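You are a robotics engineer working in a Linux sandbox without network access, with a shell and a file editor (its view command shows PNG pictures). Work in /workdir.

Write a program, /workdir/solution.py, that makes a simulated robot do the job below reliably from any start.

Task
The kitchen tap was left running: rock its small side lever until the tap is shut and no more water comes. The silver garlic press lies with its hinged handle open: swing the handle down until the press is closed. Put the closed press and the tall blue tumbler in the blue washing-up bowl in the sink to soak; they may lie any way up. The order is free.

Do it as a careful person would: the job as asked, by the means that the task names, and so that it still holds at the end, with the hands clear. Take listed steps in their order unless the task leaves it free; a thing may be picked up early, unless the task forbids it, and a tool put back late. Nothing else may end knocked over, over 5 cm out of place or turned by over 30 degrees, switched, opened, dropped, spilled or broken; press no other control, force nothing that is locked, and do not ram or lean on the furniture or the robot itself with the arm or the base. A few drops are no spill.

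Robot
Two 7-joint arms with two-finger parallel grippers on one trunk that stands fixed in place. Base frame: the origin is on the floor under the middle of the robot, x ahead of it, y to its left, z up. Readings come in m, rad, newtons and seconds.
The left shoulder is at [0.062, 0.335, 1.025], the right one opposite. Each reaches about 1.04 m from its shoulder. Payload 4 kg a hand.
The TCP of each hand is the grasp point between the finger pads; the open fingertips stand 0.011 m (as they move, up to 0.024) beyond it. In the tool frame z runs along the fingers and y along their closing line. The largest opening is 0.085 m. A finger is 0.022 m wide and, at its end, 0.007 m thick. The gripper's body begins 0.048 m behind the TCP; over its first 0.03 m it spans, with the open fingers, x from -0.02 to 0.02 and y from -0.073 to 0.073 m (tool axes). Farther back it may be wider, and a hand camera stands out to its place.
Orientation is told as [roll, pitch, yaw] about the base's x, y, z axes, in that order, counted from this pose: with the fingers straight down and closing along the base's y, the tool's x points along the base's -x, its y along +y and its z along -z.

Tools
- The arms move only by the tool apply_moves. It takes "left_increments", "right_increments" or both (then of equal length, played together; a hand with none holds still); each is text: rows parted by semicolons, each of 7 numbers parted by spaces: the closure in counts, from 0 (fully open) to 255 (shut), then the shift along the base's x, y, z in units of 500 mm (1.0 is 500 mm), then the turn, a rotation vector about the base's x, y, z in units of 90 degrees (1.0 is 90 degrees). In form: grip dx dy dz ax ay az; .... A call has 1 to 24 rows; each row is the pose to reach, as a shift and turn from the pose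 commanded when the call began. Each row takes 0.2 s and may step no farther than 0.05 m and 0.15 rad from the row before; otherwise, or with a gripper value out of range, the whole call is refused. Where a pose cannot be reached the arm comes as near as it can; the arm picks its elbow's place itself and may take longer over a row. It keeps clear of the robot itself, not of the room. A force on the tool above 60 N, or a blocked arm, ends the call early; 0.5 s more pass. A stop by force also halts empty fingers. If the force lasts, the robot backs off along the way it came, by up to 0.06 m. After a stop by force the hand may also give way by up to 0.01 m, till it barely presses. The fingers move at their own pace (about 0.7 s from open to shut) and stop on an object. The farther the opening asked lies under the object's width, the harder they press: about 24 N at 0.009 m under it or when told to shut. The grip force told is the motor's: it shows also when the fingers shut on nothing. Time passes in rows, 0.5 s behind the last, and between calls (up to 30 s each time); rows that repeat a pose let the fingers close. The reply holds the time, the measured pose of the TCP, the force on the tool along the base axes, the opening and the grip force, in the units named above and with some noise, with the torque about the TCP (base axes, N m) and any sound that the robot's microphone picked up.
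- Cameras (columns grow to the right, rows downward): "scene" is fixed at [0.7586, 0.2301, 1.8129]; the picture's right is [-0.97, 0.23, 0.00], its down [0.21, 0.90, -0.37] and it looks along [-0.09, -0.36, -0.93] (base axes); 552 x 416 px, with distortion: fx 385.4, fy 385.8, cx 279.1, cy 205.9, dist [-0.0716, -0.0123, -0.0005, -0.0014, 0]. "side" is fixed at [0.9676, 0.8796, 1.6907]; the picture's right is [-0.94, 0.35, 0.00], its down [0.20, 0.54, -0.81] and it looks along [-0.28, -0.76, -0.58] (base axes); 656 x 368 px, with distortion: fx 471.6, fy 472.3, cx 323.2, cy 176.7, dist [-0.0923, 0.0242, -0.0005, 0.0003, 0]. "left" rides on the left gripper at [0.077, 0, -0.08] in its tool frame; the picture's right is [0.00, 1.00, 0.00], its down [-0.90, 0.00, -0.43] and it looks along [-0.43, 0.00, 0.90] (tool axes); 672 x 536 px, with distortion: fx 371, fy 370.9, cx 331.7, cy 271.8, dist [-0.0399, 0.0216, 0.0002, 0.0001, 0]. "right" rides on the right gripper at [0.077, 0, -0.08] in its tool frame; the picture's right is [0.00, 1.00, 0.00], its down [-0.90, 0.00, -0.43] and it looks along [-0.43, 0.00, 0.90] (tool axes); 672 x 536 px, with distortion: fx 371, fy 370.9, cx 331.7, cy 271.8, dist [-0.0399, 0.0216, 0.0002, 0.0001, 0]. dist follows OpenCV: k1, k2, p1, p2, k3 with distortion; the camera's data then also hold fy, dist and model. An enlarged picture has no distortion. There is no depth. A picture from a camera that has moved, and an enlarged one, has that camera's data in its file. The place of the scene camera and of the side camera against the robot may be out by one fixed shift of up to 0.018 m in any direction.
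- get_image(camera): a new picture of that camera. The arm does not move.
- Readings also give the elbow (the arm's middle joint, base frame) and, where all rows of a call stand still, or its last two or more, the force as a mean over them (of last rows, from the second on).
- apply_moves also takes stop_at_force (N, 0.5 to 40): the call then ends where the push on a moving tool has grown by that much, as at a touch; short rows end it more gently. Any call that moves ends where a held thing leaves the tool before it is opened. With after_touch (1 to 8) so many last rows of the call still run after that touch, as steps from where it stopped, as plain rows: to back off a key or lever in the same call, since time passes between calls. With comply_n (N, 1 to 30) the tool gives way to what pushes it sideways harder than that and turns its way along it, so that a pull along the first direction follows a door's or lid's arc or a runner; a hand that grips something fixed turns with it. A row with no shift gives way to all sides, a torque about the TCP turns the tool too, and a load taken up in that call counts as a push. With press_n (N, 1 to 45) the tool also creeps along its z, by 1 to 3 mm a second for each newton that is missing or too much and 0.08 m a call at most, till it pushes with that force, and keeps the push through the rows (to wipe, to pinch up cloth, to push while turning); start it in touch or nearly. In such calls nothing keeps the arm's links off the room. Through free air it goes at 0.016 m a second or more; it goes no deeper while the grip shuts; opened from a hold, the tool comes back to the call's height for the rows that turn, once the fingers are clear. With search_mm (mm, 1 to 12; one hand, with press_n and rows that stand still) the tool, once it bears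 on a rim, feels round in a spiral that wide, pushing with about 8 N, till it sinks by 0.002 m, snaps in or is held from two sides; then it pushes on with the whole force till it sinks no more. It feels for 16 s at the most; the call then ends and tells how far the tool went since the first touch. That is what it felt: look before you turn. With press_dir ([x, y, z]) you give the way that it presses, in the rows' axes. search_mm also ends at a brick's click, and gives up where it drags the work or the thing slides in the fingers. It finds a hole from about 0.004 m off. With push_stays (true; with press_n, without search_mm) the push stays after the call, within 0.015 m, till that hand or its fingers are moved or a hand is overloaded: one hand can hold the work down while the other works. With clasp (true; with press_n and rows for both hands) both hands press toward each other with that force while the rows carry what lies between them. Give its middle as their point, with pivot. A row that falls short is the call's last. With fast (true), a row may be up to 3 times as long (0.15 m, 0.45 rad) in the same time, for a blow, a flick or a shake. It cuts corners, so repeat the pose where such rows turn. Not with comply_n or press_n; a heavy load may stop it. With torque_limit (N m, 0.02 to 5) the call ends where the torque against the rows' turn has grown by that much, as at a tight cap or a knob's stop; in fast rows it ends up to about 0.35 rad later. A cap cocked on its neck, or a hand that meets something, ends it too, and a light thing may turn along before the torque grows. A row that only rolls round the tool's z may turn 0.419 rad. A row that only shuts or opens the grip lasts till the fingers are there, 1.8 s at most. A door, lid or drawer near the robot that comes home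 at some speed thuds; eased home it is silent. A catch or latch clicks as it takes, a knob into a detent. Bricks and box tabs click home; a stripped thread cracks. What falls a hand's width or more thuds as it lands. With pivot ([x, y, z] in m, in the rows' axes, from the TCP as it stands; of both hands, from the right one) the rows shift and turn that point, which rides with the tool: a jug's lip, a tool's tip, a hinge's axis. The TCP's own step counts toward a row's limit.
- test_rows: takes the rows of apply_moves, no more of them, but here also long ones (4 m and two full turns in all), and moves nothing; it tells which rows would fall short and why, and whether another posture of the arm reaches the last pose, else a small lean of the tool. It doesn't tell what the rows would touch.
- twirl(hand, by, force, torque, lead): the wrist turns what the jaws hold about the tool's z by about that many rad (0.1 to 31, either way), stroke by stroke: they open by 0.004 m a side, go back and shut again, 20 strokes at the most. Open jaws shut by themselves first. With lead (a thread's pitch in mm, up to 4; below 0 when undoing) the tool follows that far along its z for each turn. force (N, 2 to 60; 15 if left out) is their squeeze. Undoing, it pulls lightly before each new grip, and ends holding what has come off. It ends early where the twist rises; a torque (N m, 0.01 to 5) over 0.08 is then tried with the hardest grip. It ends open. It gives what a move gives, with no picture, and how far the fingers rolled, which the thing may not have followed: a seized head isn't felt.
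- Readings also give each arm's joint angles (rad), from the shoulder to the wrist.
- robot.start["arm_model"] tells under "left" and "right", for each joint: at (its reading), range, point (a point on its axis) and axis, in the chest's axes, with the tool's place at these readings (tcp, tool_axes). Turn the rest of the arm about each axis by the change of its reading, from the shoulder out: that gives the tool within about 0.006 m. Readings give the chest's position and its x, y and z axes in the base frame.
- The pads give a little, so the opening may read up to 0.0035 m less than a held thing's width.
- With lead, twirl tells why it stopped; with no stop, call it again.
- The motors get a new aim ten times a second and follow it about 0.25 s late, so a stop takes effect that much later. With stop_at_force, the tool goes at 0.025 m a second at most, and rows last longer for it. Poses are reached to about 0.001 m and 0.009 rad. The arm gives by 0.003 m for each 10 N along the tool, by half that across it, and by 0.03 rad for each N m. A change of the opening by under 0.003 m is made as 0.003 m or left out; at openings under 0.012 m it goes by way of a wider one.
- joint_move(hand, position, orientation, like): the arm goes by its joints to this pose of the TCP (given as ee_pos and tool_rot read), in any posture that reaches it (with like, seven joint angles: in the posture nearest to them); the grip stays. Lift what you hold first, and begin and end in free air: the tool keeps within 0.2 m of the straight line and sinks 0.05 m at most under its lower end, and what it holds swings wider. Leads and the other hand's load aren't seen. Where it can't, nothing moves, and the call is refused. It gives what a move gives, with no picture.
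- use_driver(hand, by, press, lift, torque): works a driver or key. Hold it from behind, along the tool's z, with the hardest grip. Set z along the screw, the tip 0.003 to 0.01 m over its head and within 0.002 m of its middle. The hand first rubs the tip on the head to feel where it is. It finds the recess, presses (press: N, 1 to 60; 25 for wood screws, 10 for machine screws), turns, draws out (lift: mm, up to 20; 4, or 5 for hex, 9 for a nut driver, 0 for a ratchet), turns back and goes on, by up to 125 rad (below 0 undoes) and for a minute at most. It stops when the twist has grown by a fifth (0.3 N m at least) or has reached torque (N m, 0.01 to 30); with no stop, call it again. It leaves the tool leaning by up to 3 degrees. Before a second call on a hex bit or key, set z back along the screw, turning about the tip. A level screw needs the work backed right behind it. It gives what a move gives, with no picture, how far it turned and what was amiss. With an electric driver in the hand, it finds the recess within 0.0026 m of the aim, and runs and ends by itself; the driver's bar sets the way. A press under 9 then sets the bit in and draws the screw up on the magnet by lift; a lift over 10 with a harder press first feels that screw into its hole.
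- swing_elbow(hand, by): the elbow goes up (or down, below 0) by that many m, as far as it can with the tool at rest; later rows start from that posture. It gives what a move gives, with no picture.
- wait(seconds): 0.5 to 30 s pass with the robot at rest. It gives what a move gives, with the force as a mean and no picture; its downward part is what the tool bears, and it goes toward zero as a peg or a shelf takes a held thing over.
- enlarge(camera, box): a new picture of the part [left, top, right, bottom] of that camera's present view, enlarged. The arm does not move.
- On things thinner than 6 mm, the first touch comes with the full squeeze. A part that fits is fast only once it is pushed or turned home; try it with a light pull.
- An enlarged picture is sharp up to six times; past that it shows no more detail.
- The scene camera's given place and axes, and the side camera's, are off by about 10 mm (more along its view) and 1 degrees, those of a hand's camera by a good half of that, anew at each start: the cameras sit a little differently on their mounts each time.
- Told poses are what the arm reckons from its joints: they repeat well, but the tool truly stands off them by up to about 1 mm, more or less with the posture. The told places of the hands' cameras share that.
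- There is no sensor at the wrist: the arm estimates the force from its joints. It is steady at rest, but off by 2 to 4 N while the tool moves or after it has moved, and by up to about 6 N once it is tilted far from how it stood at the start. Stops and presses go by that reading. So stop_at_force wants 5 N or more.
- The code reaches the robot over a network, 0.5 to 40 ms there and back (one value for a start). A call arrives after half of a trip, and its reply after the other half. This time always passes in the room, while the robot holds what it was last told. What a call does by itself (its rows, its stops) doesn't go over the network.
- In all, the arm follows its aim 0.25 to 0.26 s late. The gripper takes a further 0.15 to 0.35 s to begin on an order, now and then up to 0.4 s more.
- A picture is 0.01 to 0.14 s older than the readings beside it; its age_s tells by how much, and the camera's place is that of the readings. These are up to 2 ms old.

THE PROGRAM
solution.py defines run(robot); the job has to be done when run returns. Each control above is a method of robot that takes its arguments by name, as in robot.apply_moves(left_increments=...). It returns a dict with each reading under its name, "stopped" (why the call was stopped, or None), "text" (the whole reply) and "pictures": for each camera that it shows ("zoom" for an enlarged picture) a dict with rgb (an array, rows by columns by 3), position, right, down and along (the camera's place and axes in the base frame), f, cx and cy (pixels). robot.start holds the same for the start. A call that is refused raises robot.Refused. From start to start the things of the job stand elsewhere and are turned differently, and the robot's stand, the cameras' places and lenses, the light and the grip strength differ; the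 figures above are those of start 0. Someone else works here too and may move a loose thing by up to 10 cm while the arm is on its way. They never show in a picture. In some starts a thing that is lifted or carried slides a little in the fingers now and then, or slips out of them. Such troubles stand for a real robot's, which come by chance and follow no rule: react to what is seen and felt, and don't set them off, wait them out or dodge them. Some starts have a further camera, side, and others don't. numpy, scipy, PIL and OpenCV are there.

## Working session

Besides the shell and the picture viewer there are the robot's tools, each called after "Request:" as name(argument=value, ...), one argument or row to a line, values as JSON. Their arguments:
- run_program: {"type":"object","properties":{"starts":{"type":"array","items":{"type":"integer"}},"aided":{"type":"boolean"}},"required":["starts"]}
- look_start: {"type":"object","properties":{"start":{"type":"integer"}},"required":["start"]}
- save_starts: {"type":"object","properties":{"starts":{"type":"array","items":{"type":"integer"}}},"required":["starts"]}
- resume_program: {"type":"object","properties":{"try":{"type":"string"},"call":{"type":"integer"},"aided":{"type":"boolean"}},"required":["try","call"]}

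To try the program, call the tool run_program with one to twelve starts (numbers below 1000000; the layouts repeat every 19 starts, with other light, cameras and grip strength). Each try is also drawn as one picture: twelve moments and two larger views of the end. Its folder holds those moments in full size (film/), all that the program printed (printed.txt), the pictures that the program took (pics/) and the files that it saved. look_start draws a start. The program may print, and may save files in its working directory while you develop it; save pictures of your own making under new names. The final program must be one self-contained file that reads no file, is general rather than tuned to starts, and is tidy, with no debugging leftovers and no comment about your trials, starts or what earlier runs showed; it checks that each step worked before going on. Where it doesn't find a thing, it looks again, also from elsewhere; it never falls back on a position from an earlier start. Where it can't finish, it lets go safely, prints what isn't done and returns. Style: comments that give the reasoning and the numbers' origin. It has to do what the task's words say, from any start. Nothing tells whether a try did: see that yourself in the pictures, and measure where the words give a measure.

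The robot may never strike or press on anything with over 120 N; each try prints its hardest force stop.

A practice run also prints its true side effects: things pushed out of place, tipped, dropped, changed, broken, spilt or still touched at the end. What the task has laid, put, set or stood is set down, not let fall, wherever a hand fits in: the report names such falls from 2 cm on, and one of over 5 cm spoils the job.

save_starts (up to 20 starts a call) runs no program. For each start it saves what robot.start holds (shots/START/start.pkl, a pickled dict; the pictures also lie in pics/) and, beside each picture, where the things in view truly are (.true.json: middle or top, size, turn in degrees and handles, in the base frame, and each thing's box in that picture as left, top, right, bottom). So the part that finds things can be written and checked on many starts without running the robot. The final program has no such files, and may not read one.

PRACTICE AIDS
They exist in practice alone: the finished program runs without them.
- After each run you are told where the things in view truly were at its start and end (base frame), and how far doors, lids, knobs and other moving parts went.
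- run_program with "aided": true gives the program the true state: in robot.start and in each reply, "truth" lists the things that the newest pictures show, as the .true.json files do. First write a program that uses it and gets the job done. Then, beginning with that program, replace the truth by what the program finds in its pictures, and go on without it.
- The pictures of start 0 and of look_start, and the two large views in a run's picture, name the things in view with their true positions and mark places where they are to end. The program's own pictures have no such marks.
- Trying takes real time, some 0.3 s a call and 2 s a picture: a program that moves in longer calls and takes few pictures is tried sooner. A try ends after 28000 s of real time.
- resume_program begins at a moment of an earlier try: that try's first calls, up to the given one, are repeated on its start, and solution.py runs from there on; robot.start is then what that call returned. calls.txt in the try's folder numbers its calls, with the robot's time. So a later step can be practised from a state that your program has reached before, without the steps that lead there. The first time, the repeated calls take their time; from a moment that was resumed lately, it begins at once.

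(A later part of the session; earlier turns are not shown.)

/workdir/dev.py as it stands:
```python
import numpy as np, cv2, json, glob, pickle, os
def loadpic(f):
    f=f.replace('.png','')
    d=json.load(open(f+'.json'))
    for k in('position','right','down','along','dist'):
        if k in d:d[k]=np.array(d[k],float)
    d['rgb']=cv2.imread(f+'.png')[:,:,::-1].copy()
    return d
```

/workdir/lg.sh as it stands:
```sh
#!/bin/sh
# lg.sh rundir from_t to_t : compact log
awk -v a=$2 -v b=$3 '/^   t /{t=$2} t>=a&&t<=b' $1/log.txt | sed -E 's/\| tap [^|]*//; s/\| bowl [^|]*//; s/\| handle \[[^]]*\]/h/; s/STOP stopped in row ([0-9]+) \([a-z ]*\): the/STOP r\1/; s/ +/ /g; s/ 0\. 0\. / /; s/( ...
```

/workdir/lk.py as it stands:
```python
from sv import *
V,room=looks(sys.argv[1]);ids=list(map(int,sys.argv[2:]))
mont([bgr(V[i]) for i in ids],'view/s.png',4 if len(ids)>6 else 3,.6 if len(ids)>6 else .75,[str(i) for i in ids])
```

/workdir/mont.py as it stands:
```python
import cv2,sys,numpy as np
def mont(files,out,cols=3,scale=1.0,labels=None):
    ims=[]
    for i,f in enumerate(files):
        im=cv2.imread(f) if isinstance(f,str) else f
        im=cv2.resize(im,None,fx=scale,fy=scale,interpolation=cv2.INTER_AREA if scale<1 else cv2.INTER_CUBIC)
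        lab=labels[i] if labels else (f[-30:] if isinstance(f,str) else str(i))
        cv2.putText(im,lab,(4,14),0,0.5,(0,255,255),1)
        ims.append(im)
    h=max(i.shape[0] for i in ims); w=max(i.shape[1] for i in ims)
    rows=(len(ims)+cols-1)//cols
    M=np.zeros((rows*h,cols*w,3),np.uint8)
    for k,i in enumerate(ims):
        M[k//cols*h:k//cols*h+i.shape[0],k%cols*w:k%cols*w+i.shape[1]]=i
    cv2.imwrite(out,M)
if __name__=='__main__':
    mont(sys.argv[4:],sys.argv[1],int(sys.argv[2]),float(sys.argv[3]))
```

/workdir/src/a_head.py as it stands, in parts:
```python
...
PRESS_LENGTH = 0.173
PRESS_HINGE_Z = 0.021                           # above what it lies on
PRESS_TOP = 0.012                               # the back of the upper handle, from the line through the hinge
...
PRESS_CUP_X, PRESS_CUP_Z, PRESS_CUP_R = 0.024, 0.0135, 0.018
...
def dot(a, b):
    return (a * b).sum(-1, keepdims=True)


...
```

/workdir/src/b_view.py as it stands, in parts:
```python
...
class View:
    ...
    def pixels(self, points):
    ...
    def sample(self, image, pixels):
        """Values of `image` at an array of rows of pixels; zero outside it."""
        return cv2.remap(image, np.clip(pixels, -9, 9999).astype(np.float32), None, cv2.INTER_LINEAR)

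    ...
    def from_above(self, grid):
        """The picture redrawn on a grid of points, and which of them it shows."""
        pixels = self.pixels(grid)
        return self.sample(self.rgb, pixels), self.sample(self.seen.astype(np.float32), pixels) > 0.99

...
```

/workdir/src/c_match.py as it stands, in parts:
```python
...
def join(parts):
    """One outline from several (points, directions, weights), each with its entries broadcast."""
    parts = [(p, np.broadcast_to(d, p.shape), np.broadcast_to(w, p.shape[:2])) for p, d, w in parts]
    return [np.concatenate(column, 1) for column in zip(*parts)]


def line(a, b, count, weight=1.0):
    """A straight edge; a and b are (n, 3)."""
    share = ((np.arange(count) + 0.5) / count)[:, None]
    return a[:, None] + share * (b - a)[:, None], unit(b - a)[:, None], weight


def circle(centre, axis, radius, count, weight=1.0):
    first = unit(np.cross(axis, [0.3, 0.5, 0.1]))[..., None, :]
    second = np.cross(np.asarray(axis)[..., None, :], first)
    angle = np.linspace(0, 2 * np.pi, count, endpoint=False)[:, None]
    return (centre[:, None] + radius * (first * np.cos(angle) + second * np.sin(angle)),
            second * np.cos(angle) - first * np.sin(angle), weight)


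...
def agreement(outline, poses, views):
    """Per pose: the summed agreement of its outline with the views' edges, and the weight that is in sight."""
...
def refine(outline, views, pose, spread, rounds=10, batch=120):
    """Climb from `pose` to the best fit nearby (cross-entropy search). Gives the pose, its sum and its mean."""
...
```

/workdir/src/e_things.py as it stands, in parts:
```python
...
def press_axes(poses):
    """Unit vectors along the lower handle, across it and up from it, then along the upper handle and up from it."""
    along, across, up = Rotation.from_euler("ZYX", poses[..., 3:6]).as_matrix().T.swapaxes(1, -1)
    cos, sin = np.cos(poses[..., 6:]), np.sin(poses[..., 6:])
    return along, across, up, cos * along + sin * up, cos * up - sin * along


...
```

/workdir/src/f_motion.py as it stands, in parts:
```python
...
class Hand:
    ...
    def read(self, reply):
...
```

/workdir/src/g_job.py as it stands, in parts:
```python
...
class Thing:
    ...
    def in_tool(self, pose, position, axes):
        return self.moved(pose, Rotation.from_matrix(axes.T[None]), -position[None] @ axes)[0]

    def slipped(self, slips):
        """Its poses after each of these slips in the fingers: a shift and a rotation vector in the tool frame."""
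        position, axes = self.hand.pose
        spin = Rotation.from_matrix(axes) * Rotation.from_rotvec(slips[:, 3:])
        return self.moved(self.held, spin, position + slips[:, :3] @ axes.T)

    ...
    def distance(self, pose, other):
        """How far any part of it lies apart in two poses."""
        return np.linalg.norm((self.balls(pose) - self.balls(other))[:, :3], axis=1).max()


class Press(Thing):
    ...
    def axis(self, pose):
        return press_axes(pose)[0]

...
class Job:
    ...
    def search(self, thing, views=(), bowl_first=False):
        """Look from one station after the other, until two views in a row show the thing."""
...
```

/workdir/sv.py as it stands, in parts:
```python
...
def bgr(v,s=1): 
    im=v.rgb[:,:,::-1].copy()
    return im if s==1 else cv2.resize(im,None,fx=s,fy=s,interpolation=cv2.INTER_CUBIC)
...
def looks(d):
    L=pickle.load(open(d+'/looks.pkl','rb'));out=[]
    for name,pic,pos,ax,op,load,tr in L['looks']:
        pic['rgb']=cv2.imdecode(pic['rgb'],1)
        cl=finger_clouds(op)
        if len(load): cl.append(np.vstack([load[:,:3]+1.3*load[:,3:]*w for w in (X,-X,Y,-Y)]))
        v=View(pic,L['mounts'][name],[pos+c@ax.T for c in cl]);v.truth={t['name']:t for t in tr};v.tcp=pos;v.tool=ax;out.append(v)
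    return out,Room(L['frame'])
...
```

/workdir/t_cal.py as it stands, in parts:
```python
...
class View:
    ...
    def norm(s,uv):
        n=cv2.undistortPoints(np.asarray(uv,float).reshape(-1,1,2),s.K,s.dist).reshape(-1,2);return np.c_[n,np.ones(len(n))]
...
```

Request:
run_program(
  starts=[3,5,9,11],
  aided=true,
)

```text
start 3: the program ran to its end; ended at 105 s after 85 calls; force stops 0; side effects: none; picture: runs/017_start3/film.png
truly, at the start (base frame, m): kitchen tap middle [0.948, -0.151, 0.965], turned to 14.0 degrees (shut 0.0, open 40.0); garlic press handle middle [0.509, -0.284, 0.988], turned to 59.9 degrees (shut 0.0, open 115.0); garlic press middle [0.521, -0.233, 0.916], turned 168.0 degrees; washing-up bowl middle [0.785, 0.015, 0.798], turned 180.0 degrees; tall tumbler middle [0.539, 0.53, 1.003], turned 50.0 degrees; floral tea towel middle [0.585, -0.572, 1.213], its own corners [[0.584, -0.585, 1.485], [0.655, -0.602, 1.194], [0.596, -0.574, 0.989], [0.491, -0.606, 1.106]], 11% lying open
truly, at the end (base frame, m): kitchen tap middle [0.948, -0.151, 0.965], turned to 14.0 degrees (shut 0.0, open 40.0); garlic press handle middle [0.517, -0.245, 0.929], turned to -0.0 degrees (shut 0.0, open 115.0); garlic press middle [0.52, -0.232, 0.916], turned 167.0 degrees; washing-up bowl middle [0.785, 0.015, 0.798], turned 180.0 degrees; tall tumbler middle [0.539, 0.53, 1.003], turned 50.0 degrees; dish paste tub middle [0.825, -0.343, 0.965], turned 180.0 degrees; sponge middle [0.798, -0.432, 1.008]; soap block middle [0.8, -0.417, 0.949], turned 180.0 degrees; sponge basket middle [0.815, -0.375, 0.938], turned 180.0 degrees; hand soap bottle pump middle [0.881, -0.253, 1.103], slid to -0.0 (shut 0.0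, open 0.014); floral tea towel middle [0.585, -0.572, 1.213], its own corners [[0.584, -0.585, 1.485], [0.655, -0.602, 1.194], [0.596, -0.574, 0.989], [0.491, -0.606, 1.106]], 11% lying open; hand soap bottle middle [0.895, -0.253, 0.99], turned -90.0 degrees
truly, parts that move: kitchen tap turns from 0 (shut) to 40 (open) degrees: 14 at the start, 14 to 14 on the way, 14 at the end; garlic press handle turns from 0 (shut) to 115 (open) degrees: 59.9 at the start, -0 to 59.9 on the way, -0 at the end; hand soap bottle pump slides from 0 (shut) to 14 (open) mm: -0 at the start, -0 to -0 on the way, -0 at the end; dish soap bottle pump slides from 0 (shut) to 14 (open) mm: -0 at the start, -0 to -0 on the way, -0 at the end

start 5: the program ran to its end; ended at 74 s after 53 calls; force stops 0; side effects: none; picture: runs/017_start5/film.png
truly, at the start (base frame, m): kitchen tap middle [0.948, -0.101, 0.965], turned to 14.0 degrees (shut 0.0, open 40.0); garlic press handle middle [0.641, -0.381, 0.988], turned to 59.9 degrees (shut 0.0, open 115.0); garlic press middle [0.589, -0.375, 0.916], turned -97.0 degrees; washing-up bowl middle [0.785, 0.065, 0.798], turned 180.0 degrees; tall tumbler middle [0.544, 0.227, 1.003], turned -164.0 degrees; floral tea towel middle [0.585, -0.522, 1.213], its own corners [[0.584, -0.535, 1.485], [0.655, -0.552, 1.194], [0.596, -0.524, 0.989], [0.491, -0.556, 1.106]], 11% lying open; small pot holder middle [0.576, -0.544, 1.361], its own corners [[0.575, -0.545, 1.424], [0.522, -0.529, 1.361], [0.577, -0.541, 1.301], [0.631, -0.542, 1.363]], 34% lying open
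truly, at the end (base frame, m): kitchen tap middle [0.948, -0.101, 0.965], turned to 14.0 degrees (shut 0.0, open 40.0); garlic press handle middle [0.603, -0.377, 0.929], turned to -0.0 degrees (shut 0.0, open 115.0); garlic press middle [0.589, -0.375, 0.916], turned -97.0 degrees; washing-up bowl middle [0.785, 0.065, 0.798], turned 180.0 degrees; tall tumbler middle [0.544, 0.227, 1.003], turned -164.0 degrees; sponge middle [0.798, -0.382, 1.008]; soap block middle [0.8, -0.367, 0.949], turned 180.0 degrees; floral tea towel middle [0.585, -0.522, 1.213], its own corners [[0.584, -0.535, 1.485], [0.655, -0.552, 1.194], [0.596, -0.524, 0.989], [0.491, -0.556, 1.106]], 11% lying open; sponge basket middle [0.815, -0.325, 0.938], turned 180.0 degrees; dish paste tub middle [0.825, -0.293, 0.965], turned 180.0 degrees; hand soap bottle pump middle [0.881, -0.203, 1.103], slid to -0.0 (shut 0.0, open 0.014); hand soap bottle middle [0.895, -0.203, 0.99], turned -90.0 degrees; dish soap bottle middle [0.968, -0.328, 1.077], turned -90.0 degrees; small pot holder middle [0.576, -0.544, 1.361], its own corners [[0.575, -0.545, 1.424], [0.522, -0.529, 1.361], [0.577, -0.541, 1.301], [0.631, -0.542, 1.363]], 34% lying open; dish brush middle [0.998, -0.238, 1.04], turned 180.0 degrees; brush pot middle [0.998, -0.238, 0.958], turned 180.0 degrees
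truly, parts that move: kitchen tap turns from 0 (shut) to 40 (open) degrees: 14 at the start, 14 to 14 on the way, 14 at the end; garlic press handle turns from 0 (shut) to 115 (open) degrees: 59.9 at the start, -0 to 59.9 on the way, -0 at the end; hand soap bottle pump slides from 0 (shut) to 14 (open) mm: -0 at the start, -0 to -0 on the way, -0 at the end; dish soap bottle pump slides from 0 (shut) to 14 (open) mm: -0 at the start, -0 to -0 on the way, -0 at the end

start 9: the program ran to its end; ended at 128 s after 94 calls; force stops 0; side effects: none; picture: runs/017_start9/film.png
truly, at the start (base frame, m): kitchen tap middle [0.948, -0.101, 0.965], turned to 14.0 degrees (shut 0.0, open 40.0); garlic press handle middle [0.562, -0.311, 0.988], turned to 59.9 degrees (shut 0.0, open 115.0); garlic press middle [0.541, -0.263, 0.916], turned -156.0 degrees; washing-up bowl middle [0.785, 0.065, 0.798], turned -180.0 degrees; tall tumbler middle [0.547, 0.559, 1.003], turned 146.0 degrees; floral tea towel middle [0.585, -0.521, 1.213], its own corners [[0.584, -0.535, 1.485], [0.655, -0.552, 1.194], [0.596, -0.524, 0.989], [0.491, -0.556, 1.106]], 11% lying open; small pot holder middle [0.576, -0.543, 1.361], its own corners [[0.575, -0.545, 1.424], [0.522, -0.529, 1.361], [0.577, -0.541, 1.301], [0.632, -0.542, 1.363]], 34% lying open; sponge middle [0.798, -0.381, 1.008]
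truly, at the end (base frame, m): kitchen tap middle [0.948, -0.101, 0.965], turned to 14.0 degrees (shut 0.0, open 40.0); garlic press handle middle [0.544, -0.329, 0.929], turned to -0.0 degrees (shut 0.0, open 115.0); garlic press middle [0.538, -0.318, 0.916], turned -149.0 degrees; washing-up bowl middle [0.785, 0.065, 0.798], turned -180.0 degrees; tall tumbler middle [0.547, 0.559, 1.003], turned 146.0 degrees; sponge middle [0.798, -0.381, 1.008]; soap block middle [0.8, -0.367, 0.949], turned 180.0 degrees; floral tea towel middle [0.585, -0.521, 1.213], its own corners [[0.584, -0.535, 1.485], [0.655, -0.552, 1.194], [0.596, -0.524, 0.989], [0.491, -0.556, 1.106]], 11% lying open; dish paste tub middle [0.825, -0.293, 0.965], turned -180.0 degrees; sponge basket middle [0.815, -0.325, 0.938], turned -180.0 degrees; hand soap bottle pump middle [0.881, -0.203, 1.103], slid to -0.0 (shut 0.0, open 0.014); hand soap bottle middle [0.895, -0.203, 0.99], turned -90.0 degrees; small pot holder middle [0.576, -0.543, 1.361], its own corners [[0.575, -0.545, 1.424], [0.522, -0.529, 1.361], [0.577, -0.541, 1.301], [0.632, -0.542, 1.363]], 34% lying open; dish soap bottle middle [0.968, -0.328, 1.077], turned -90.0 degrees
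truly, parts that move: kitchen tap turns from 0 (shut) to 40 (open) degrees: 14 at the start, 14 to 14 on the way, 14 at the end; garlic press handle turns from 0 (shut) to 115 (open) degrees: 59.9 at the start, -0 to 59.9 on the way, -0 at the end; hand soap bottle pump slides from 0 (shut) to 14 (open) mm: -0 at the start, -0 to -0 on the way, -0 at the end; dish soap bottle pump slides from 0 (shut) to 14 (open) mm: -0 at the start, -0 to -0 on the way, -0 at the end

start 11: the program ran to its end; ended at 141 s after 94 calls; force stops 0; side effects: none; picture: runs/017_start11/film.png
truly, at the start (base frame, m): kitchen tap middle [0.948, -0.101, 0.965], turned to 14.0 degrees (shut 0.0, open 40.0); garlic press handle middle [0.505, -0.274, 0.988], turned to 59.9 degrees (shut 0.0, open 115.0); garlic press middle [0.501, -0.326, 0.916], turned -5.0 degrees; washing-up bowl middle [0.785, 0.065, 0.798], turned 180.0 degrees; tall tumbler middle [0.564, 0.499, 1.003], turned 98.0 degrees; floral tea towel middle [0.585, -0.522, 1.213], its own corners [[0.584, -0.535, 1.485], [0.655, -0.552, 1.194], [0.596, -0.524, 0.989], [0.491, -0.556, 1.106]], 11% lying open
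truly, at the end (base frame, m): kitchen tap middle [0.948, -0.101, 0.965], turned to 14.0 degrees (shut 0.0, open 40.0); garlic press handle middle [0.495, -0.245, 0.937], turned to 6.8 degrees (shut 0.0, open 115.0); garlic press middle [0.495, -0.259, 0.916], turned -1.0 degrees; washing-up bowl middle [0.785, 0.065, 0.798], turned 180.0 degrees; tall tumbler middle [0.564, 0.499, 1.003], turned 98.0 degrees; sponge middle [0.798, -0.382, 1.008]; dish paste tub middle [0.825, -0.293, 0.965], turned 180.0 degrees; soap block middle [0.8, -0.367, 0.949], turned 180.0 degrees; sponge basket middle [0.815, -0.325, 0.938], turned 180.0 degrees; floral tea towel middle [0.585, -0.522, 1.213], its own corners [[0.584, -0.535, 1.485], [0.655, -0.552, 1.194], [0.596, -0.524, 0.989], [0.491, -0.556, 1.106]], 11% lying open; hand soap bottle pump middle [0.881, -0.203, 1.103], slid to -0.0 (shut 0.0, open 0.014); hand soap bottle middle [0.895, -0.203, 0.99], turned -90.0 degrees
truly, parts that move: kitchen tap turns from 0 (shut) to 40 (open) degrees: 14 at the start, 14 to 14 on the way, 14 at the end; garlic press handle turns from 0 (shut) to 115 (open) degrees: 59.9 at the start, 6.8 to 59.9 on the way, 6.8 at the end; hand soap bottle pump slides from 0 (shut) to 14 (open) mm: -0 at the start, -0 to -0 on the way, -0 at the end; dish soap bottle pump slides from 0 (shut) to 14 (open) mm: -0 at the start, -0 to -0 on the way, -0 at the end
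```

```bash
cd /workdir && ./lg.sh runs/017_start11 18 75 | cut -c1-120 | head -60; for s in 3 5 9 11; do grep -A1 BASE runs/017_start$s/log.txt | cut -c1-120; done
```

```text
 t 33.7 [ 0.5083 -0.2176 1.2003] w 0.0853 [-1. 0. -2.] [ 0.3 0.1 -0.1 1.4 0.2 1.3 -0.4] 
LOOK 3 r
bowl [0.7844 0.0626]
fit press [ 0.5047 -0.2161 0.924 4.6784 0.9213] 100 0.42
fit press [ 0.8096 -0.0963 0.924 3.1068 -0.0982] 149 0.61
fit press [ 0.487 -0.2211 0.924 4.6788 0.9677] 93 0.4
refused: it found no way there; nothing moved
TRAVEL FAILED [ 0.5086 -0.1378 1.17 ]
 t 41.5 [ 0.6994 -0.1174 1.2203] w 0.0853 [-1. -0. 0.] [ 0.4 0.4 -0. 1.1 0.1 1. -0.2] 
LOOK 4 r
bowl [0.7855 0.0634]
fit press [ 0.6502 -0.0879 0.924 6.2586 0.0398] 94 0.43
fit press [ 0.8118 -0.0896 0.924 3.1439 0.1185] 110 0.46
 t 51.7 [ 0.4382 -0.2579 1.1995] w 0.0853 [-2. -0. 0.] [-0.1 -0.3 0. 2. -0.6 0.9 0.8] 
LOOK 5 r
bowl [0.7861 0.0638]
fit press [ 0.4786 -0.2271 0.924 4.7394 -0.0567] 74 0.74
FOUND garlic press [ 0.4786 -0.2271 0.924 4.7394 -0.0567]
close option (3.141592653589793, 0) 0.012
 t 57.7 [ 0.4385 -0.2574 1.1996] w 0.0000 [-1. -0. -1.] [-0.1 -0.3 0. 2. -0.5 0.9 0.8] 
 t 60.8 [ 0.4824 -0.3455 1.0395] w 0.0000 [-0. -1. 1.] [-0. 0.3 0. 1.5 -0. 1.3 1.6] 
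LOOK 6 r | handle 50.1 | press [0.506, -0.31, 0.916] -1.0 0
fit press [ 0.491 -0.2258 0.924 4.6766 -0.0114] 41 0.58
 t 61.8 [ 0.4859 -0.3412 1.0441] w 0.0000 [-1. 0. -1.] [-0. 0.3 0. 1.5 -0. 1.3 1.6] 
 t 64.7 [ 0.4869 -0.3416 0.9838] w 0.0000 [ 0. -2. 0.] [-0. 0.3 0. 1.7 -0. 1.2 1.6] 
LOOK 7 r | handle 25.0 | press [0.511, -0.261, 0.916] -1.0 0
fit press [ 0.4995 -0.2284 0.924 4.7145 0.0134] 34 0.63
 t 65.9 [ 0.5 -0.3433 0.9878] w 0.0000 [-1. -0. -1.] [-0. 0.4 0. 1.6 -0. 1.2 1.6] 
 t 71.2 [ 0.4998 -0.3542 0.9529] w 0.0000 [-1. -0. -0.] [-0. 0.4 0. 1.7 -0. 1.1 1.6] 
 t 72.3 [ 0.4998 -0.3549 0.9732] w 0.0000 [-0. -0. -1.] [-0. 0.4 0. 1.6 -0. 1.1 1.6] 
 t 73.8 [ 0.4998 -0.3549 0.9732] w 0.0449 [-0. -0. -1.] [-0. 0.4 0. 1.6 -0. 1.1 1.6] 
BASE 0 {'way': 0, 'tilt': np.float64(0.4363323129985824), 'reach': 0.075}
LOOK 9 r | handle -0.0 | press [0.521, -0.232, 0.916] 167.0 0
--
BASE 3.141592653589793 {'way': 3.141592653589793, 'tilt': np.float64(0.4363323129985824), 'reach': 0.075}
LOOK 25 r | handle -0.0 | press [0.52, -0.232, 0.916] 167.0 0
BASE 3.141592653589793 {'way': 3.141592653589793, 'tilt': np.float64(0.4363323129985824), 'reach': 0.075}
LOOK 9 r | handle -0.0
BASE 3.141592653589793 {'way': 3.141592653589793, 'tilt': np.float64(0.3141592653589793), 'reach': 0.075}
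LOOK 13 r | handle -0.0 | press [0.537, -0.318, 0.916] -149.0 0
--
BASE 0 {'way': 0, 'tilt': np.float64(0.17453292519943295), 'reach': 0.075}
LOOK 29 r | handle -0.0 | press [0.538, -0.318, 0.916] -149.0 0
BASE 0 {'way': 0, 'tilt': np.float64(0.4363323129985824), 'reach': 0.075}
LOOK 12 r | handle 6.9 | press [0.495, -0.26, 0.916] 0.0 0
--
BASE 3.141592653589793 {'way': 3.141592653589793, 'tilt': np.float64(0.3141592653589793), 'reach': 0.075}
LOOK 28 r | press [0.495, -0.259, 0.916] -1.0 0
```

```bash
cd /workdir && ./lg.sh runs/017_start11 0 30 | cut -c1-120 | head -30; python lk.py runs/017_start11 0 1 2 3 4 5
```

```text
 t 0.0 [0.3702 0.071 1.1552] w 0.0853 [0. 0. 0.] [ 0.6 0.2 -0.1 1.3 0. 1.7 2.4] 
 t 0.0 [ 0.3239 -0.1915 1.2099] w 0.0853 [0. 0. 0.] [ 0.8 -0. 0.3 1.4 0. 1.8 2.7] 
 t 10.6 [ 0.5145 -0.2072 1.2003] w 0.0853 [-2. -0. -1.] [ 0.4 0.1 -0. 1.4 0.2 1.3 -0.4] 
LOOK 0 r | handle 59.9 | press [0.501, -0.326, 0.916] -5.0 0 | tumbler [0.564, 0.499, 1.003] 98.0 0
refused: it found no way there; nothing moved
TRAVEL FAILED [ 0.5146 -0.1274 1.17 ]
 t 12.3 [ 0.7047 -0.1068 1.22 ] w 0.0853 [-1. 2. -1.] [ 0.4 0.4 -0. 1. 0.2 1. -0.2] 
LOOK 1 r
 t 15.8 [ 0.4451 -0.2475 1.2 ] w 0.0853 [-2. -0. 0.] [-0.1 -0.3 0. 1.9 -0.5 0.8 0.7] 
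LOOK 2 r
frame [ 0.6445 -0.087 0.003 ] [ 0.6386 -0.0978 -0.0001] 0.97
bowl [0.7851 0.0631]
bowl [0.7851 0.0631]
fit press [ 0.8102 -0.0869 0.924 3.1771 -0.0976] 159 0.47
fit press [ 0.4986 -0.4056 0.924 1.5294 1.4708] 101 0.46
```

View /workdir/view/s.png

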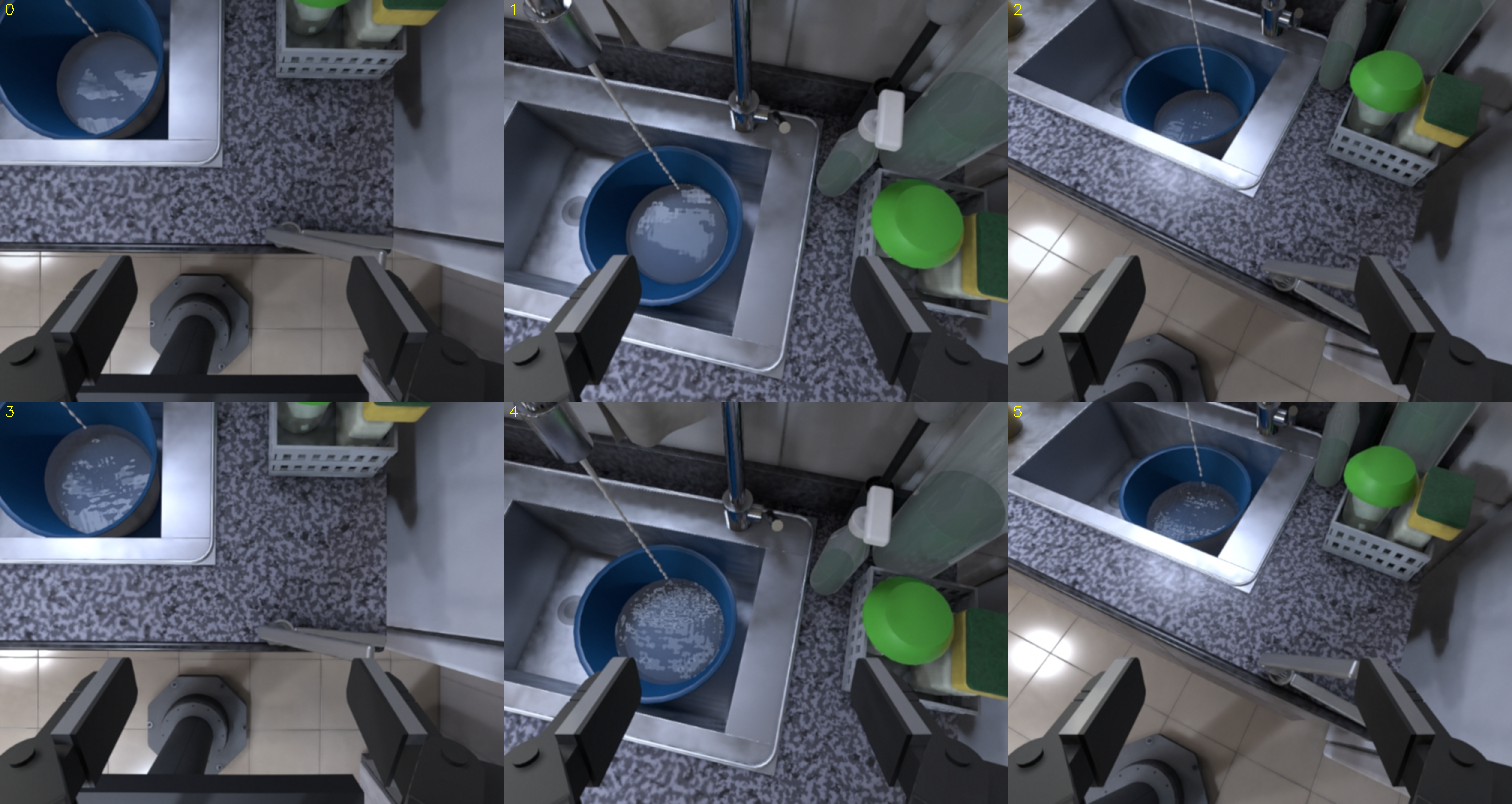

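```bash
cd /workdir && cat > t12.py <<'EOF'
from sv import *
import re
def cases(d):
    V,room=looks(d);out=[];L=open(d+'/log.txt').read().split('\n');cur=None
    for i,l in enumerate(L):
        if l.startswith('BASE'): cur=[];out.append(cur);cur.append(('base',V[int(L[i+1].split()[1])]))
        if l.startswith('CASE'): cur.append((l[5:],V[int(L[i+1].split()[1])]))
    return out
if __name__=='__main__':
    ims=[];lab=[]
    for s in (3,9,5):
        for c in cases(f'runs/017_start{s}'):
            for k in (0,4,10):
                ims.append(bgr(c[k][1])[:,200:470]);lab.append(f'{s} {c[k][0]}')
    mont(ims,'view/s.png',8,.8,lab)
EOF
python t12.py
```

```text
(no output)
```

View /workdir/view/s.png

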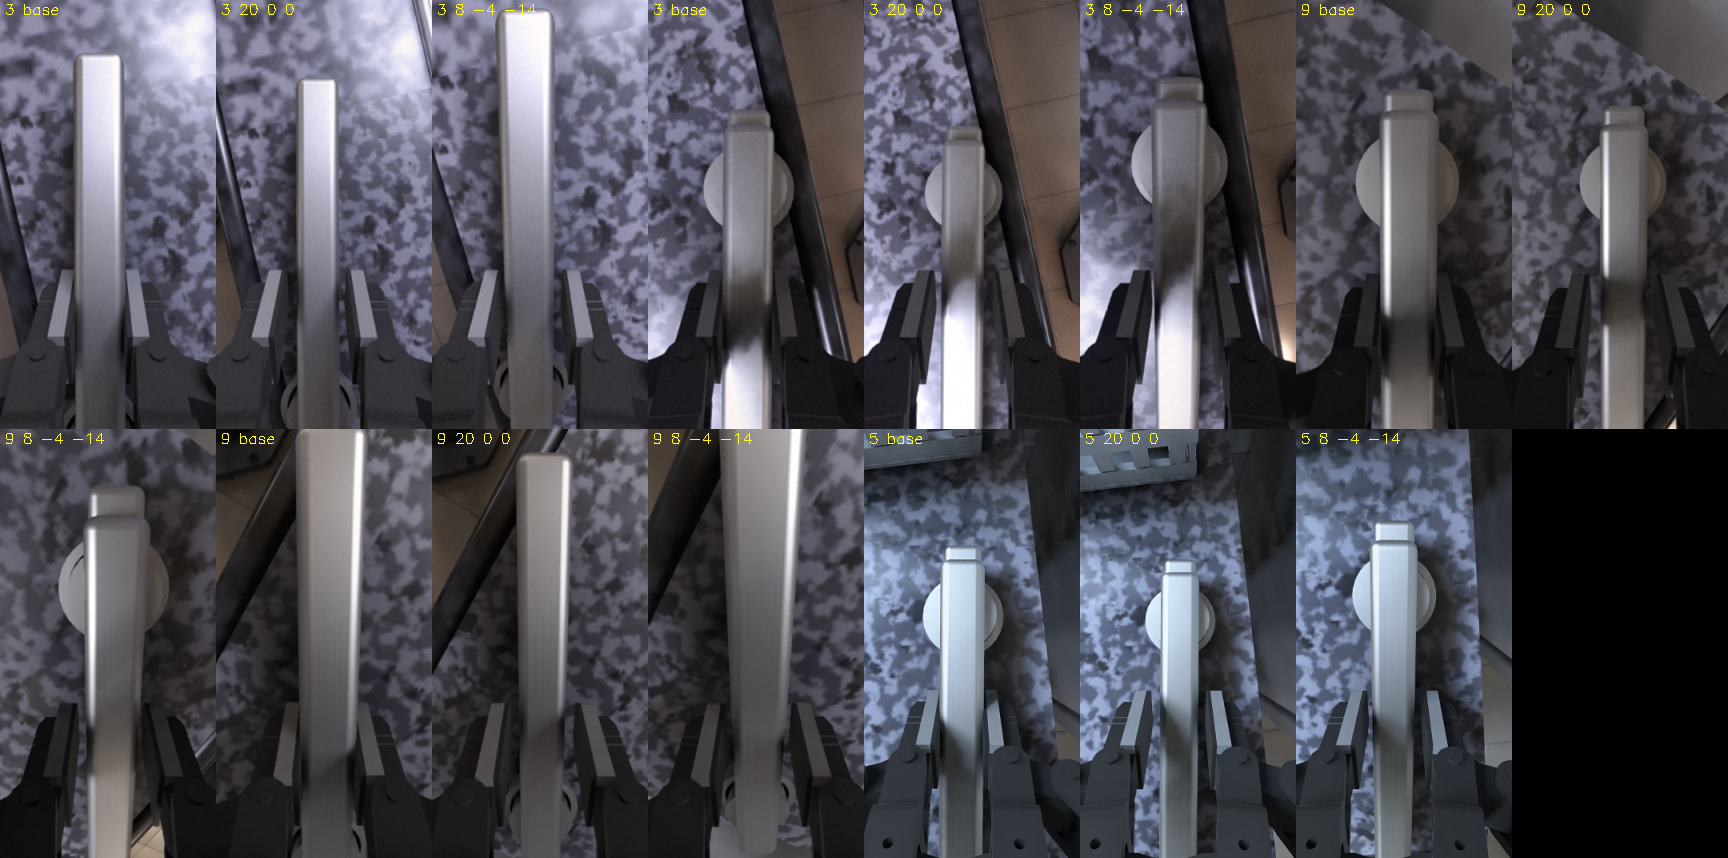

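```bash
cd /workdir && cat > t13.py <<'EOF'
from t12 import *
sets=[]
for s in (3,9,5):
    d=f'runs/017_start{s}'
    L=open(d+'/log.txt').read().split('\n');last=None;P=[]
    for l in L:
        if l.startswith('fit press'): last=np.array(re.search(r'\[(.*)\]',l).group(1).split(),float)
        if l.startswith('BASE'): P.append(last)
    for c,p in zip(cases(d),P):
        p[6]=0
        for k in range(2): p,tot,mean=refine(press_outline,[v for _,v in c],p,(.003,.003,0,.015,0,0,0),batch=60)
        print(s,p,mean);sets.append((s,c,p))
pickle.dump([p for _,_,p in sets],open('held_truth.pkl','wb'))
ims=[]
for s,c,p in sets:
    al,ac,up,_,_=press_axes(p)
    for z in (PRESS_TOP,):
        x,y=np.meshgrid(np.arange(-.015,.185,.0002),np.arange(-.022,.022,.0002),indexing='ij')
        g=p[:3]+x[...,None]*al+y[...,None]*ac+z*up
        acc=0;n=0;e=0
        for _,v in c:
            rgb,seen=v.from_above(g);acc=acc+rgb*seen[...,None].astype(float);n=n+seen
            f=v.sample(v.edges,v.pixels(g));e=e+np.hypot(f[...,0],f[...,1])*seen
        im=(acc/np.maximum(n,1)[...,None])[...,::-1].astype(np.uint8).copy();ee=np.dstack([np.clip(e/np.maximum(n,1)*230,0,255).astype(np.uint8)]*3)
        for xx in np.arange(-.01,.181,.01):
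            r=int((xx+.015)/.0002);cv2.line(im,(0,r),(12,r),(0,255,0) if abs(xx)>1e-6 else (0,0,255))
        ims+= [im[:,20:-20] if 0 else im,ee[:,40:-40]]
        prof=(e/np.maximum(n,1))[int(.06/.0002):int(.16/.0002)];m=(n>3)[int(.06/.0002):int(.16/.0002)]
        pr=(prof*m).sum(0)/np.maximum(m.sum(0),1)
        from scipy.signal import find_peaks
        pk=find_peaks(pr,prominence=.05)[0];print([(round(float(y[0,i]*1000),1),round(float(pr[i]),2)) for i in pk if abs(y[0,i])<.012])
cv2.imwrite('view/s.png',np.hstack(ims))
EOF
python t13.py
```

```text
3 [ 0.5019 -0.3162  0.924   1.3496  0.      0.      0.    ] 0.7830350338611173
3 [ 0.5001 -0.3142  0.924   1.3421  0.      0.      0.    ] 0.6839326294767092
9 [ 0.5795 -0.388   0.924   2.1173  0.      0.      0.    ] 0.6300001115216431
9 [ 0.5822 -0.3916  0.924   2.1165  0.      0.      0.    ] 0.7626592744324155
5 [ 0.6712 -0.3853  0.924   3.0271  0.      0.      0.    ] 0.7846803699259335
[(-9.4, 0.79), (-7.4, 0.91), (-5.8, 0.65), (5.2, 0.93), (8.0, 1.03)]
[(-10.6, 0.5), (-8.2, 0.99), (-6.8, 0.89), (6.0, 0.94), (8.2, 0.96), (9.4, 1.01), (11.8, 0.66)]
[(-10.4, 0.65), (-8.2, 0.97), (-7.2, 0.91), (-5.4, 0.98), (6.6, 0.67), (9.0, 1.02)]
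[(-9.0, 0.91), (-8.0, 0.82), (-6.4, 0.88), (-4.0, 0.19), (5.0, 0.77), (8.2, 1.03)]
[(-11.6, 0.73), (-9.2, 0.85), (-8.0, 0.81), (-6.2, 0.97), (-0.0, 0.37), (2.8, 0.39), (5.2, 0.96), (8.2, 1.11), (11.6, 0.65)]
```

View /workdir/view/s.png

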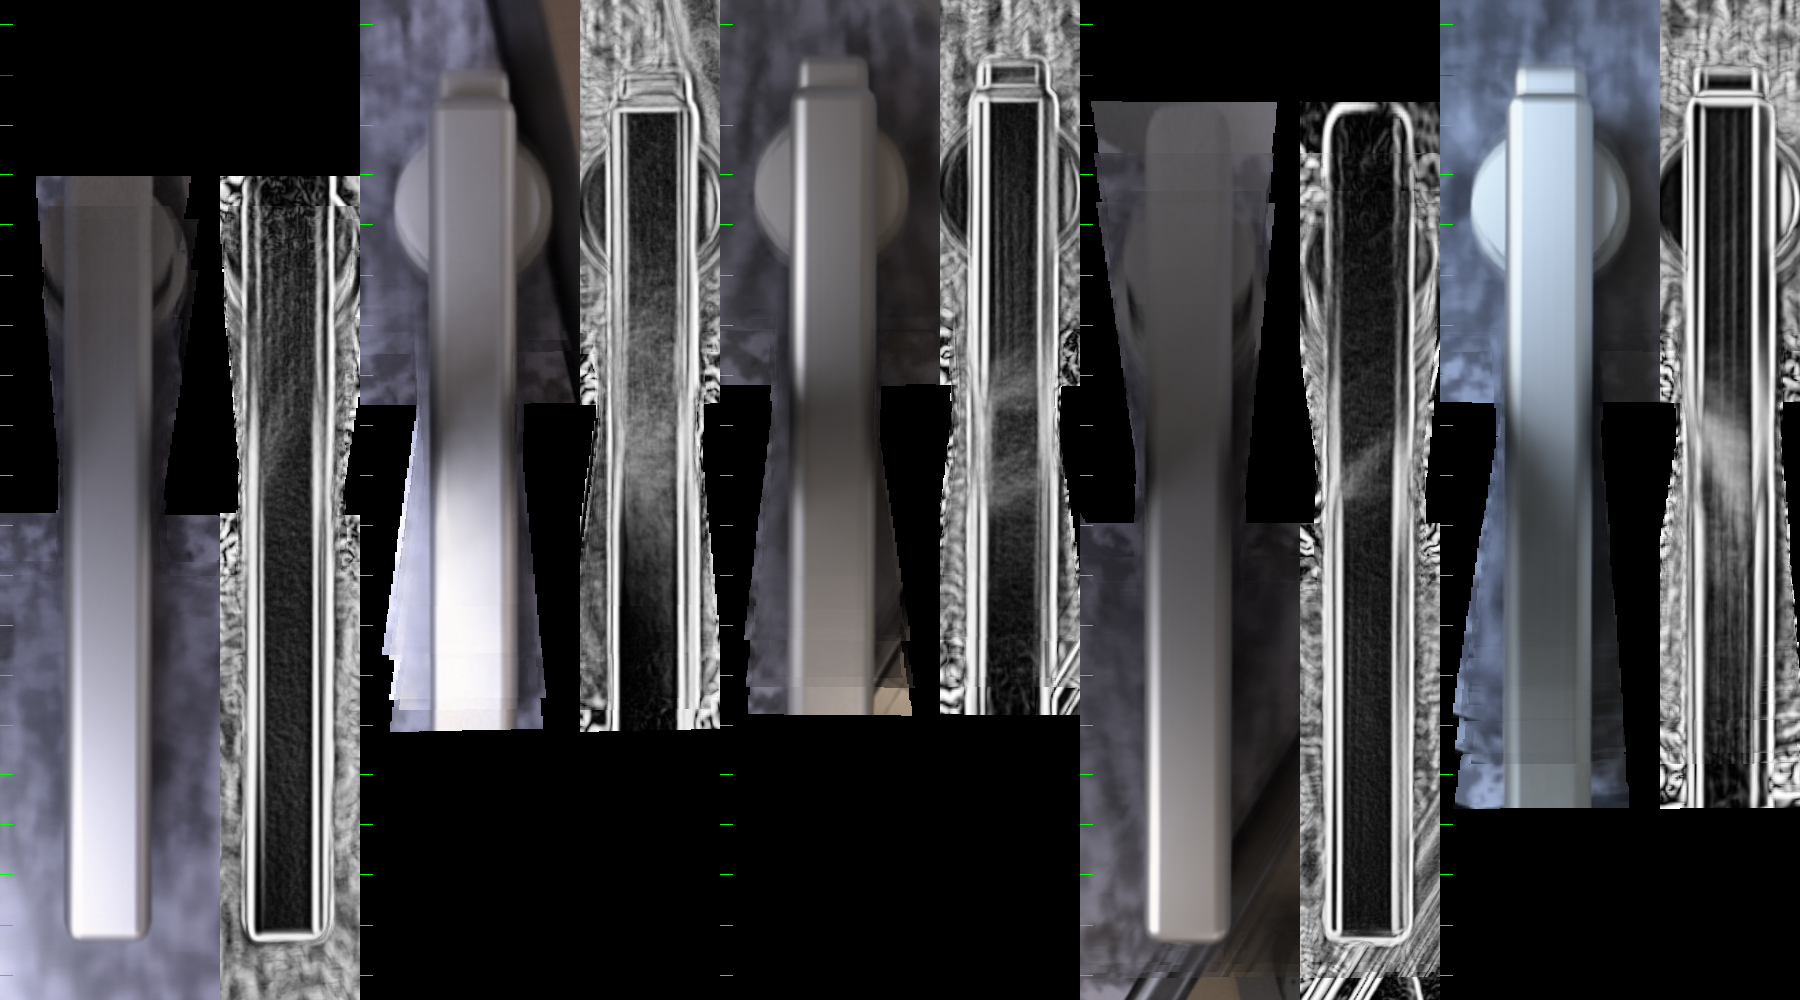

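```bash
cd /workdir && cat > t14.py <<'EOF'
from t12 import *
P=pickle.load(open('held_truth.pkl','rb'))
sets=[(s,c) for s in (3,9,5) for c in cases(f'runs/017_start{s}')]
def back_outline(poses,eye):
    along,across,up,upper,back=press_axes(poses);hinge=poses[:,:3]
    start,end=hinge+PRESS_TOP*back+0.0045*upper,hinge+PRESS_TOP*back+PRESS_LENGTH*upper
    cup = hinge + PRESS_CUP_X * along + (PRESS_CUP_Z - PRESS_HINGE_Z) * up
    pts,dirs,_=circle(cup,up,PRESS_CUP_R,40)
    side=np.abs(dot(pts-cup[:,None],across[:,None]))[...,0]>0.0115
    parts=[(pts,dirs,side*WC)]
    for s in (1,-1):
        parts+=[line(start+s*0.0085*across-0.002*back,end+s*0.0085*across-0.002*back,30),line(start+s*0.0057*across,end+s*0.0057*across,30,WI),
                line(start+s*0.003*across+.004*upper,end+s*0.003*across-.004*upper,30,-WN),line(start+s*0.0115*across+.05*upper,end+s*0.0115*across,22,-WN)]
    for e in (start,end-0.001*back,hinge-0.005*along+0.006*up):
        parts.append(line(e-0.005*across,e+0.005*across,4,WE))
    return join(parts)
class H: pass
def thing(v,held):
    h=H();h.pose=(v.tcp,v.tool);h.room=None
    t=Press(h,[]);t.held=held;return t
def fit(t,v,wide,bias,pen):
    def outline(slips,eye): return back_outline(t.slipped(slips),eye)
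    along = np.r_[t.axis(t.held), 0, 0, 0]
    across, pivot = np.r_[np.cross(along[:3], Y), 0, 0, 0], np.r_[0, 0, 0, Y]
    if across[2]<0: across=-across
    def score(sl):
        tot,si=agreement(outline,sl,[v]);return tot/(si+bias)-pen*np.hypot(np.linalg.norm(sl[:,:3],axis=1),.06*np.linalg.norm(sl[:,3:],axis=1))
    best=np.zeros(6)
    if wide:
        g=np.array([d*across+a*pivot+l*along for d in np.arange(-.004,.0321,.002) for a in np.arange(-.36,.361,.04) for l in np.arange(-.016,.0161,.004)])
        sc=score(g);seeds=[np.zeros(6)]+list(g[np.argsort(-sc)[:3]])
    else: seeds=[best]
    res=[]
    for b in seeds:
        rnd=np.random.default_rng(0);spread=np.array((0.002,0.0003 if wide else .001,0.002,0.003 if wide else .01,0.02,0.003 if wide else .01))
        for _ in range(8):
            ps=b+spread*rnd.standard_normal((60,6))*rnd.random((60,1))*1.7;ps[0]=b
            sc=score(ps);o=np.argsort(-sc);b=ps[o[0]];spread=.5*spread+.5*np.sqrt(np.mean((ps[o[:6]]-b)**2,0))
        res.append((sc[o[0]],b))
    sc,b=max(res,key=lambda r:r[0])
    return t.in_tool(t.slipped(b[None])[0],v.tcp,v.tool),sc,res[0][0]
if __name__=='__main__':
  WC,WI,WN,WE,bias,pen=map(float,sys.argv[1:7])
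  for (s,c),p in zip(sets,P):
    v=c[0][1];t=thing(v,None);t.held=t.in_tool(p,v.tcp,v.tool)
    t0=time.time()
    h0,sc,_=fit(t,v,False,bias,pen);pb=thing(v,h0).slipped(np.zeros((1,6)))[0]
    print(s,'base %.2f d %.1f'%(sc,1000*t.distance(h0,t.held)),end=' | ')
    for name,v in c[1:]:
        t=thing(v,h0);h,sc,sc0=fit(t,v,True,bias,pen);tr=t.in_tool(pb,v.tcp,v.tool)
        print('%d:%d(%.2f/%.2f)'%(round(1000*t.distance(tr,h0)),round(1000*t.distance(tr,h)),sc,sc0),end=' ')
    print('%.1fs'%((time.time()-t0)/12))
EOF
python t14.py 1.5 1 0.5 2 20 1.5
```

```text
3 base 0.65 d 3.3 | 3:10(0.72/0.67) 6:8(0.65/0.64) 11:9(0.69/0.62) 20:11(0.71/0.44) 7:13(0.72/0.70) 15:8(0.69/0.63) 13:11(0.65/0.58) 12:10(0.65/0.58) 32:12(0.62/0.38) 28:15(0.54/0.48) 24:6(0.69/0.68) 0.2s
3 base 0.65 d 5.5 | 4:3(0.59/0.59) 5:2(0.67/0.63) 10:13(0.60/0.49) 20:15(0.64/0.41) 6:5(0.65/0.65) 15:13(0.58/0.41) 11:5(0.63/0.63) 12:13(0.70/0.61) 28:27(0.43/0.18) 30:2(0.68/0.49) 29:30(0.49/0.47) 0.2s
9 base 0.65 d 4.5 | 3:3(0.66/0.66) 8:8(0.70/0.66) 10:8(0.70/0.49) 21:8(0.71/0.43) 7:7(0.70/0.69) 16:7(0.68/0.47) 12:6(0.69/0.51) 14:3(0.72/0.70) 26:6(0.69/0.44) 31:17(0.58/0.58) 29:9(0.76/0.46) 0.2s
9 base 0.62 d 0.7 | 3:2(0.72/0.70) 6:2(0.70/0.69) 10:2(0.67/0.66) 21:2(0.65/0.47) 6:2(0.70/0.70) 15:4(0.68/0.64) 13:1(0.71/0.70) 11:2(0.62/0.60) 31:12(0.71/0.50) 27:8(0.58/0.50) 25:3(0.60/0.49) 0.2s
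5 base 0.72 d 3.2 | 3:5(0.76/0.76) 6:3(0.76/0.76) 10:2(0.76/0.75) 20:3(0.76/0.52) 7:12(0.76/0.76) 15:2(0.74/0.55) 11:2(0.75/0.74) 14:1(0.76/0.75) 27:8(0.72/0.46) 32:4(0.77/0.50) 28:7(0.77/0.71) 0.2s
```

```bash
cd /workdir && ./lg.sh runs/016_start2 174 300 | grep -vE "^ t " | cut -c1-110 | head -70; python lk.py runs/016_start2 30 31 33 38 39 50 51 52
```

```text
LOOK 30 r | handle -0.0 | press [0.771, -0.041, 0.751] -61.0 0 
fit press [ 0.8393 -0.0016 0.759 -2.6284 0.0876] 50 0.55
close option (np.float64(3.676795598796998), 10) 0.01133872243019074
LOOK 31 r
fit press [ 0.8462 0.0011 0.759 -2.6405 0.0502] 51 0.53
LOOK 32 r
fit press [ 0.847 0.0005 0.759 -2.642 -0.0138] 55 0.75
LOOK 33 r
fit press [ 0.8452 0.0019 0.759 -2.6224 -0.0258] 80 0.69
LOOK 34 l
fit tumbler [0.5241 0.3157 1.003 ] 125 0.82 0.99
LOOK 35 l
fit tumbler [0.5238 0.3161 1.003 ] 95 0.77 0.99
LOOK 36 l
fit tumbler [0.5234 0.3164 1.003 ] 55 0.75 0.84
LOOK 37 l
LOOK 38 r
held [-0.5059 0.0177 0.3038] [-0.0267 0.0133 -0.0342] 164 0.77
LOOK 39 l | tumbler [0.526, 0.313, 1.024] -28.0 0
LOOK 40 r
held [ 0.5471 0.0802 -0.1086] [-0.1169 0.1113 0.0993] 160 0.75
LOOK 41 l | tumbler [0.538, 0.22, 1.024] -28.0 0
LOOK 42 r
held [-0.5863 -0.0326 0.5174] [0.0825 0.1504 0.0228] 169 0.79
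LOOK 43 l | tumbler [0.552, 0.127, 1.024] -28.0 0
LOOK 44 r
held [ 0.9874 -0.4165 1.7492] [ 0.0625 -0.0282 -0.1822] 166 0.77
LOOK 45 l | tumbler [0.565, 0.032, 1.024] -28.0 0
LOOK 46 r
held [1.6909 0.2837 4.2553] [-0.1382 -0.3403 0.1474] 153 0.71
SLID 0.005
LOOK 47 l | tumbler [0.565, 0.033, 1.023] -28.0 0
LOOK 48 r
held [ 0.4155 0.3329 -0.0569] [-0.2124 -0.2433 0.0313] 153 0.71
LOOK 49 l
LOOK 50 r
held [ 0.6872 0.0073 -0.1101] [ 0.3263 -0.4948 -0.2246] 151 0.7
LOOK 51 l | tumbler [0.655, 0.007, 1.023] -28.0 0
LOOK 52 r
held [-0.187 1.154 -0.4637] [-0.4325 0.0177 0.2089] 159 0.74
LOOK 53 l | tumbler [0.745, -0.018, 1.023] -28.0 0
LOOK 54 r
held [ 0.5421 1.2776 -1.989 ] [ 0.4722 -0.2622 -0.3272] 168 0.78
LOOK 55 l | tumbler [0.749, -0.019, 1.001] -23.0 23
LOOK 56 r
held [-0.9897 0.527 -2.2845] [-0.4281 0.5724 -0.8807] 148 0.69
LOOK 57 l | tumbler [0.752, -0.021, 0.98] -14.0 45
LOOK 58 r
held [-1.5089 -0.0081 -3.3183] [-0.1537 0.2826 -0.1308] 141 0.76
LOOK 59 l | tumbler [0.756, -0.021, 0.959] 3.0 64
LOOK 60 r
held [-1.4358 -0.5095 -3.2266] [-0.2198 -0.1128 -0.4826] 149 0.7
LOOK 61 l | tumbler [0.759, -0.022, 0.938] 46.0 80
LOOK 62 r
held [-2.3403 -0.2928 -4.5777] [ 1.677 0.6226 -0.4856] 139 0.66
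SLID 0.0059
LOOK 63 l | tumbler [0.759, -0.022, 0.938] 45.0 80
LOOK 64 r
held [ 0.0562 -0.0148 0.0395] [0.1522 0.0704 0.0184] 142 0.67
LOOK 65 l | tumbler [0.764, -0.022, 0.914] 168.0 90
LOOK 66 r
held [-0.3833 -0.3875 -0.7246] [-1.0314 0.2397 0.176 ] 145 0.69
LOOK 67 r
bowl [ 0.7791 -0.0369]
set down [-0.002 0.0013 0.009 ]
LOOK 68 l | tumbler [0.789, -0.034, 0.801] 164.0 88
fit tumbler [ 0.7882 -0.0316 0.8082 1.3817 1.53 ] 133 0.87 0.85
```

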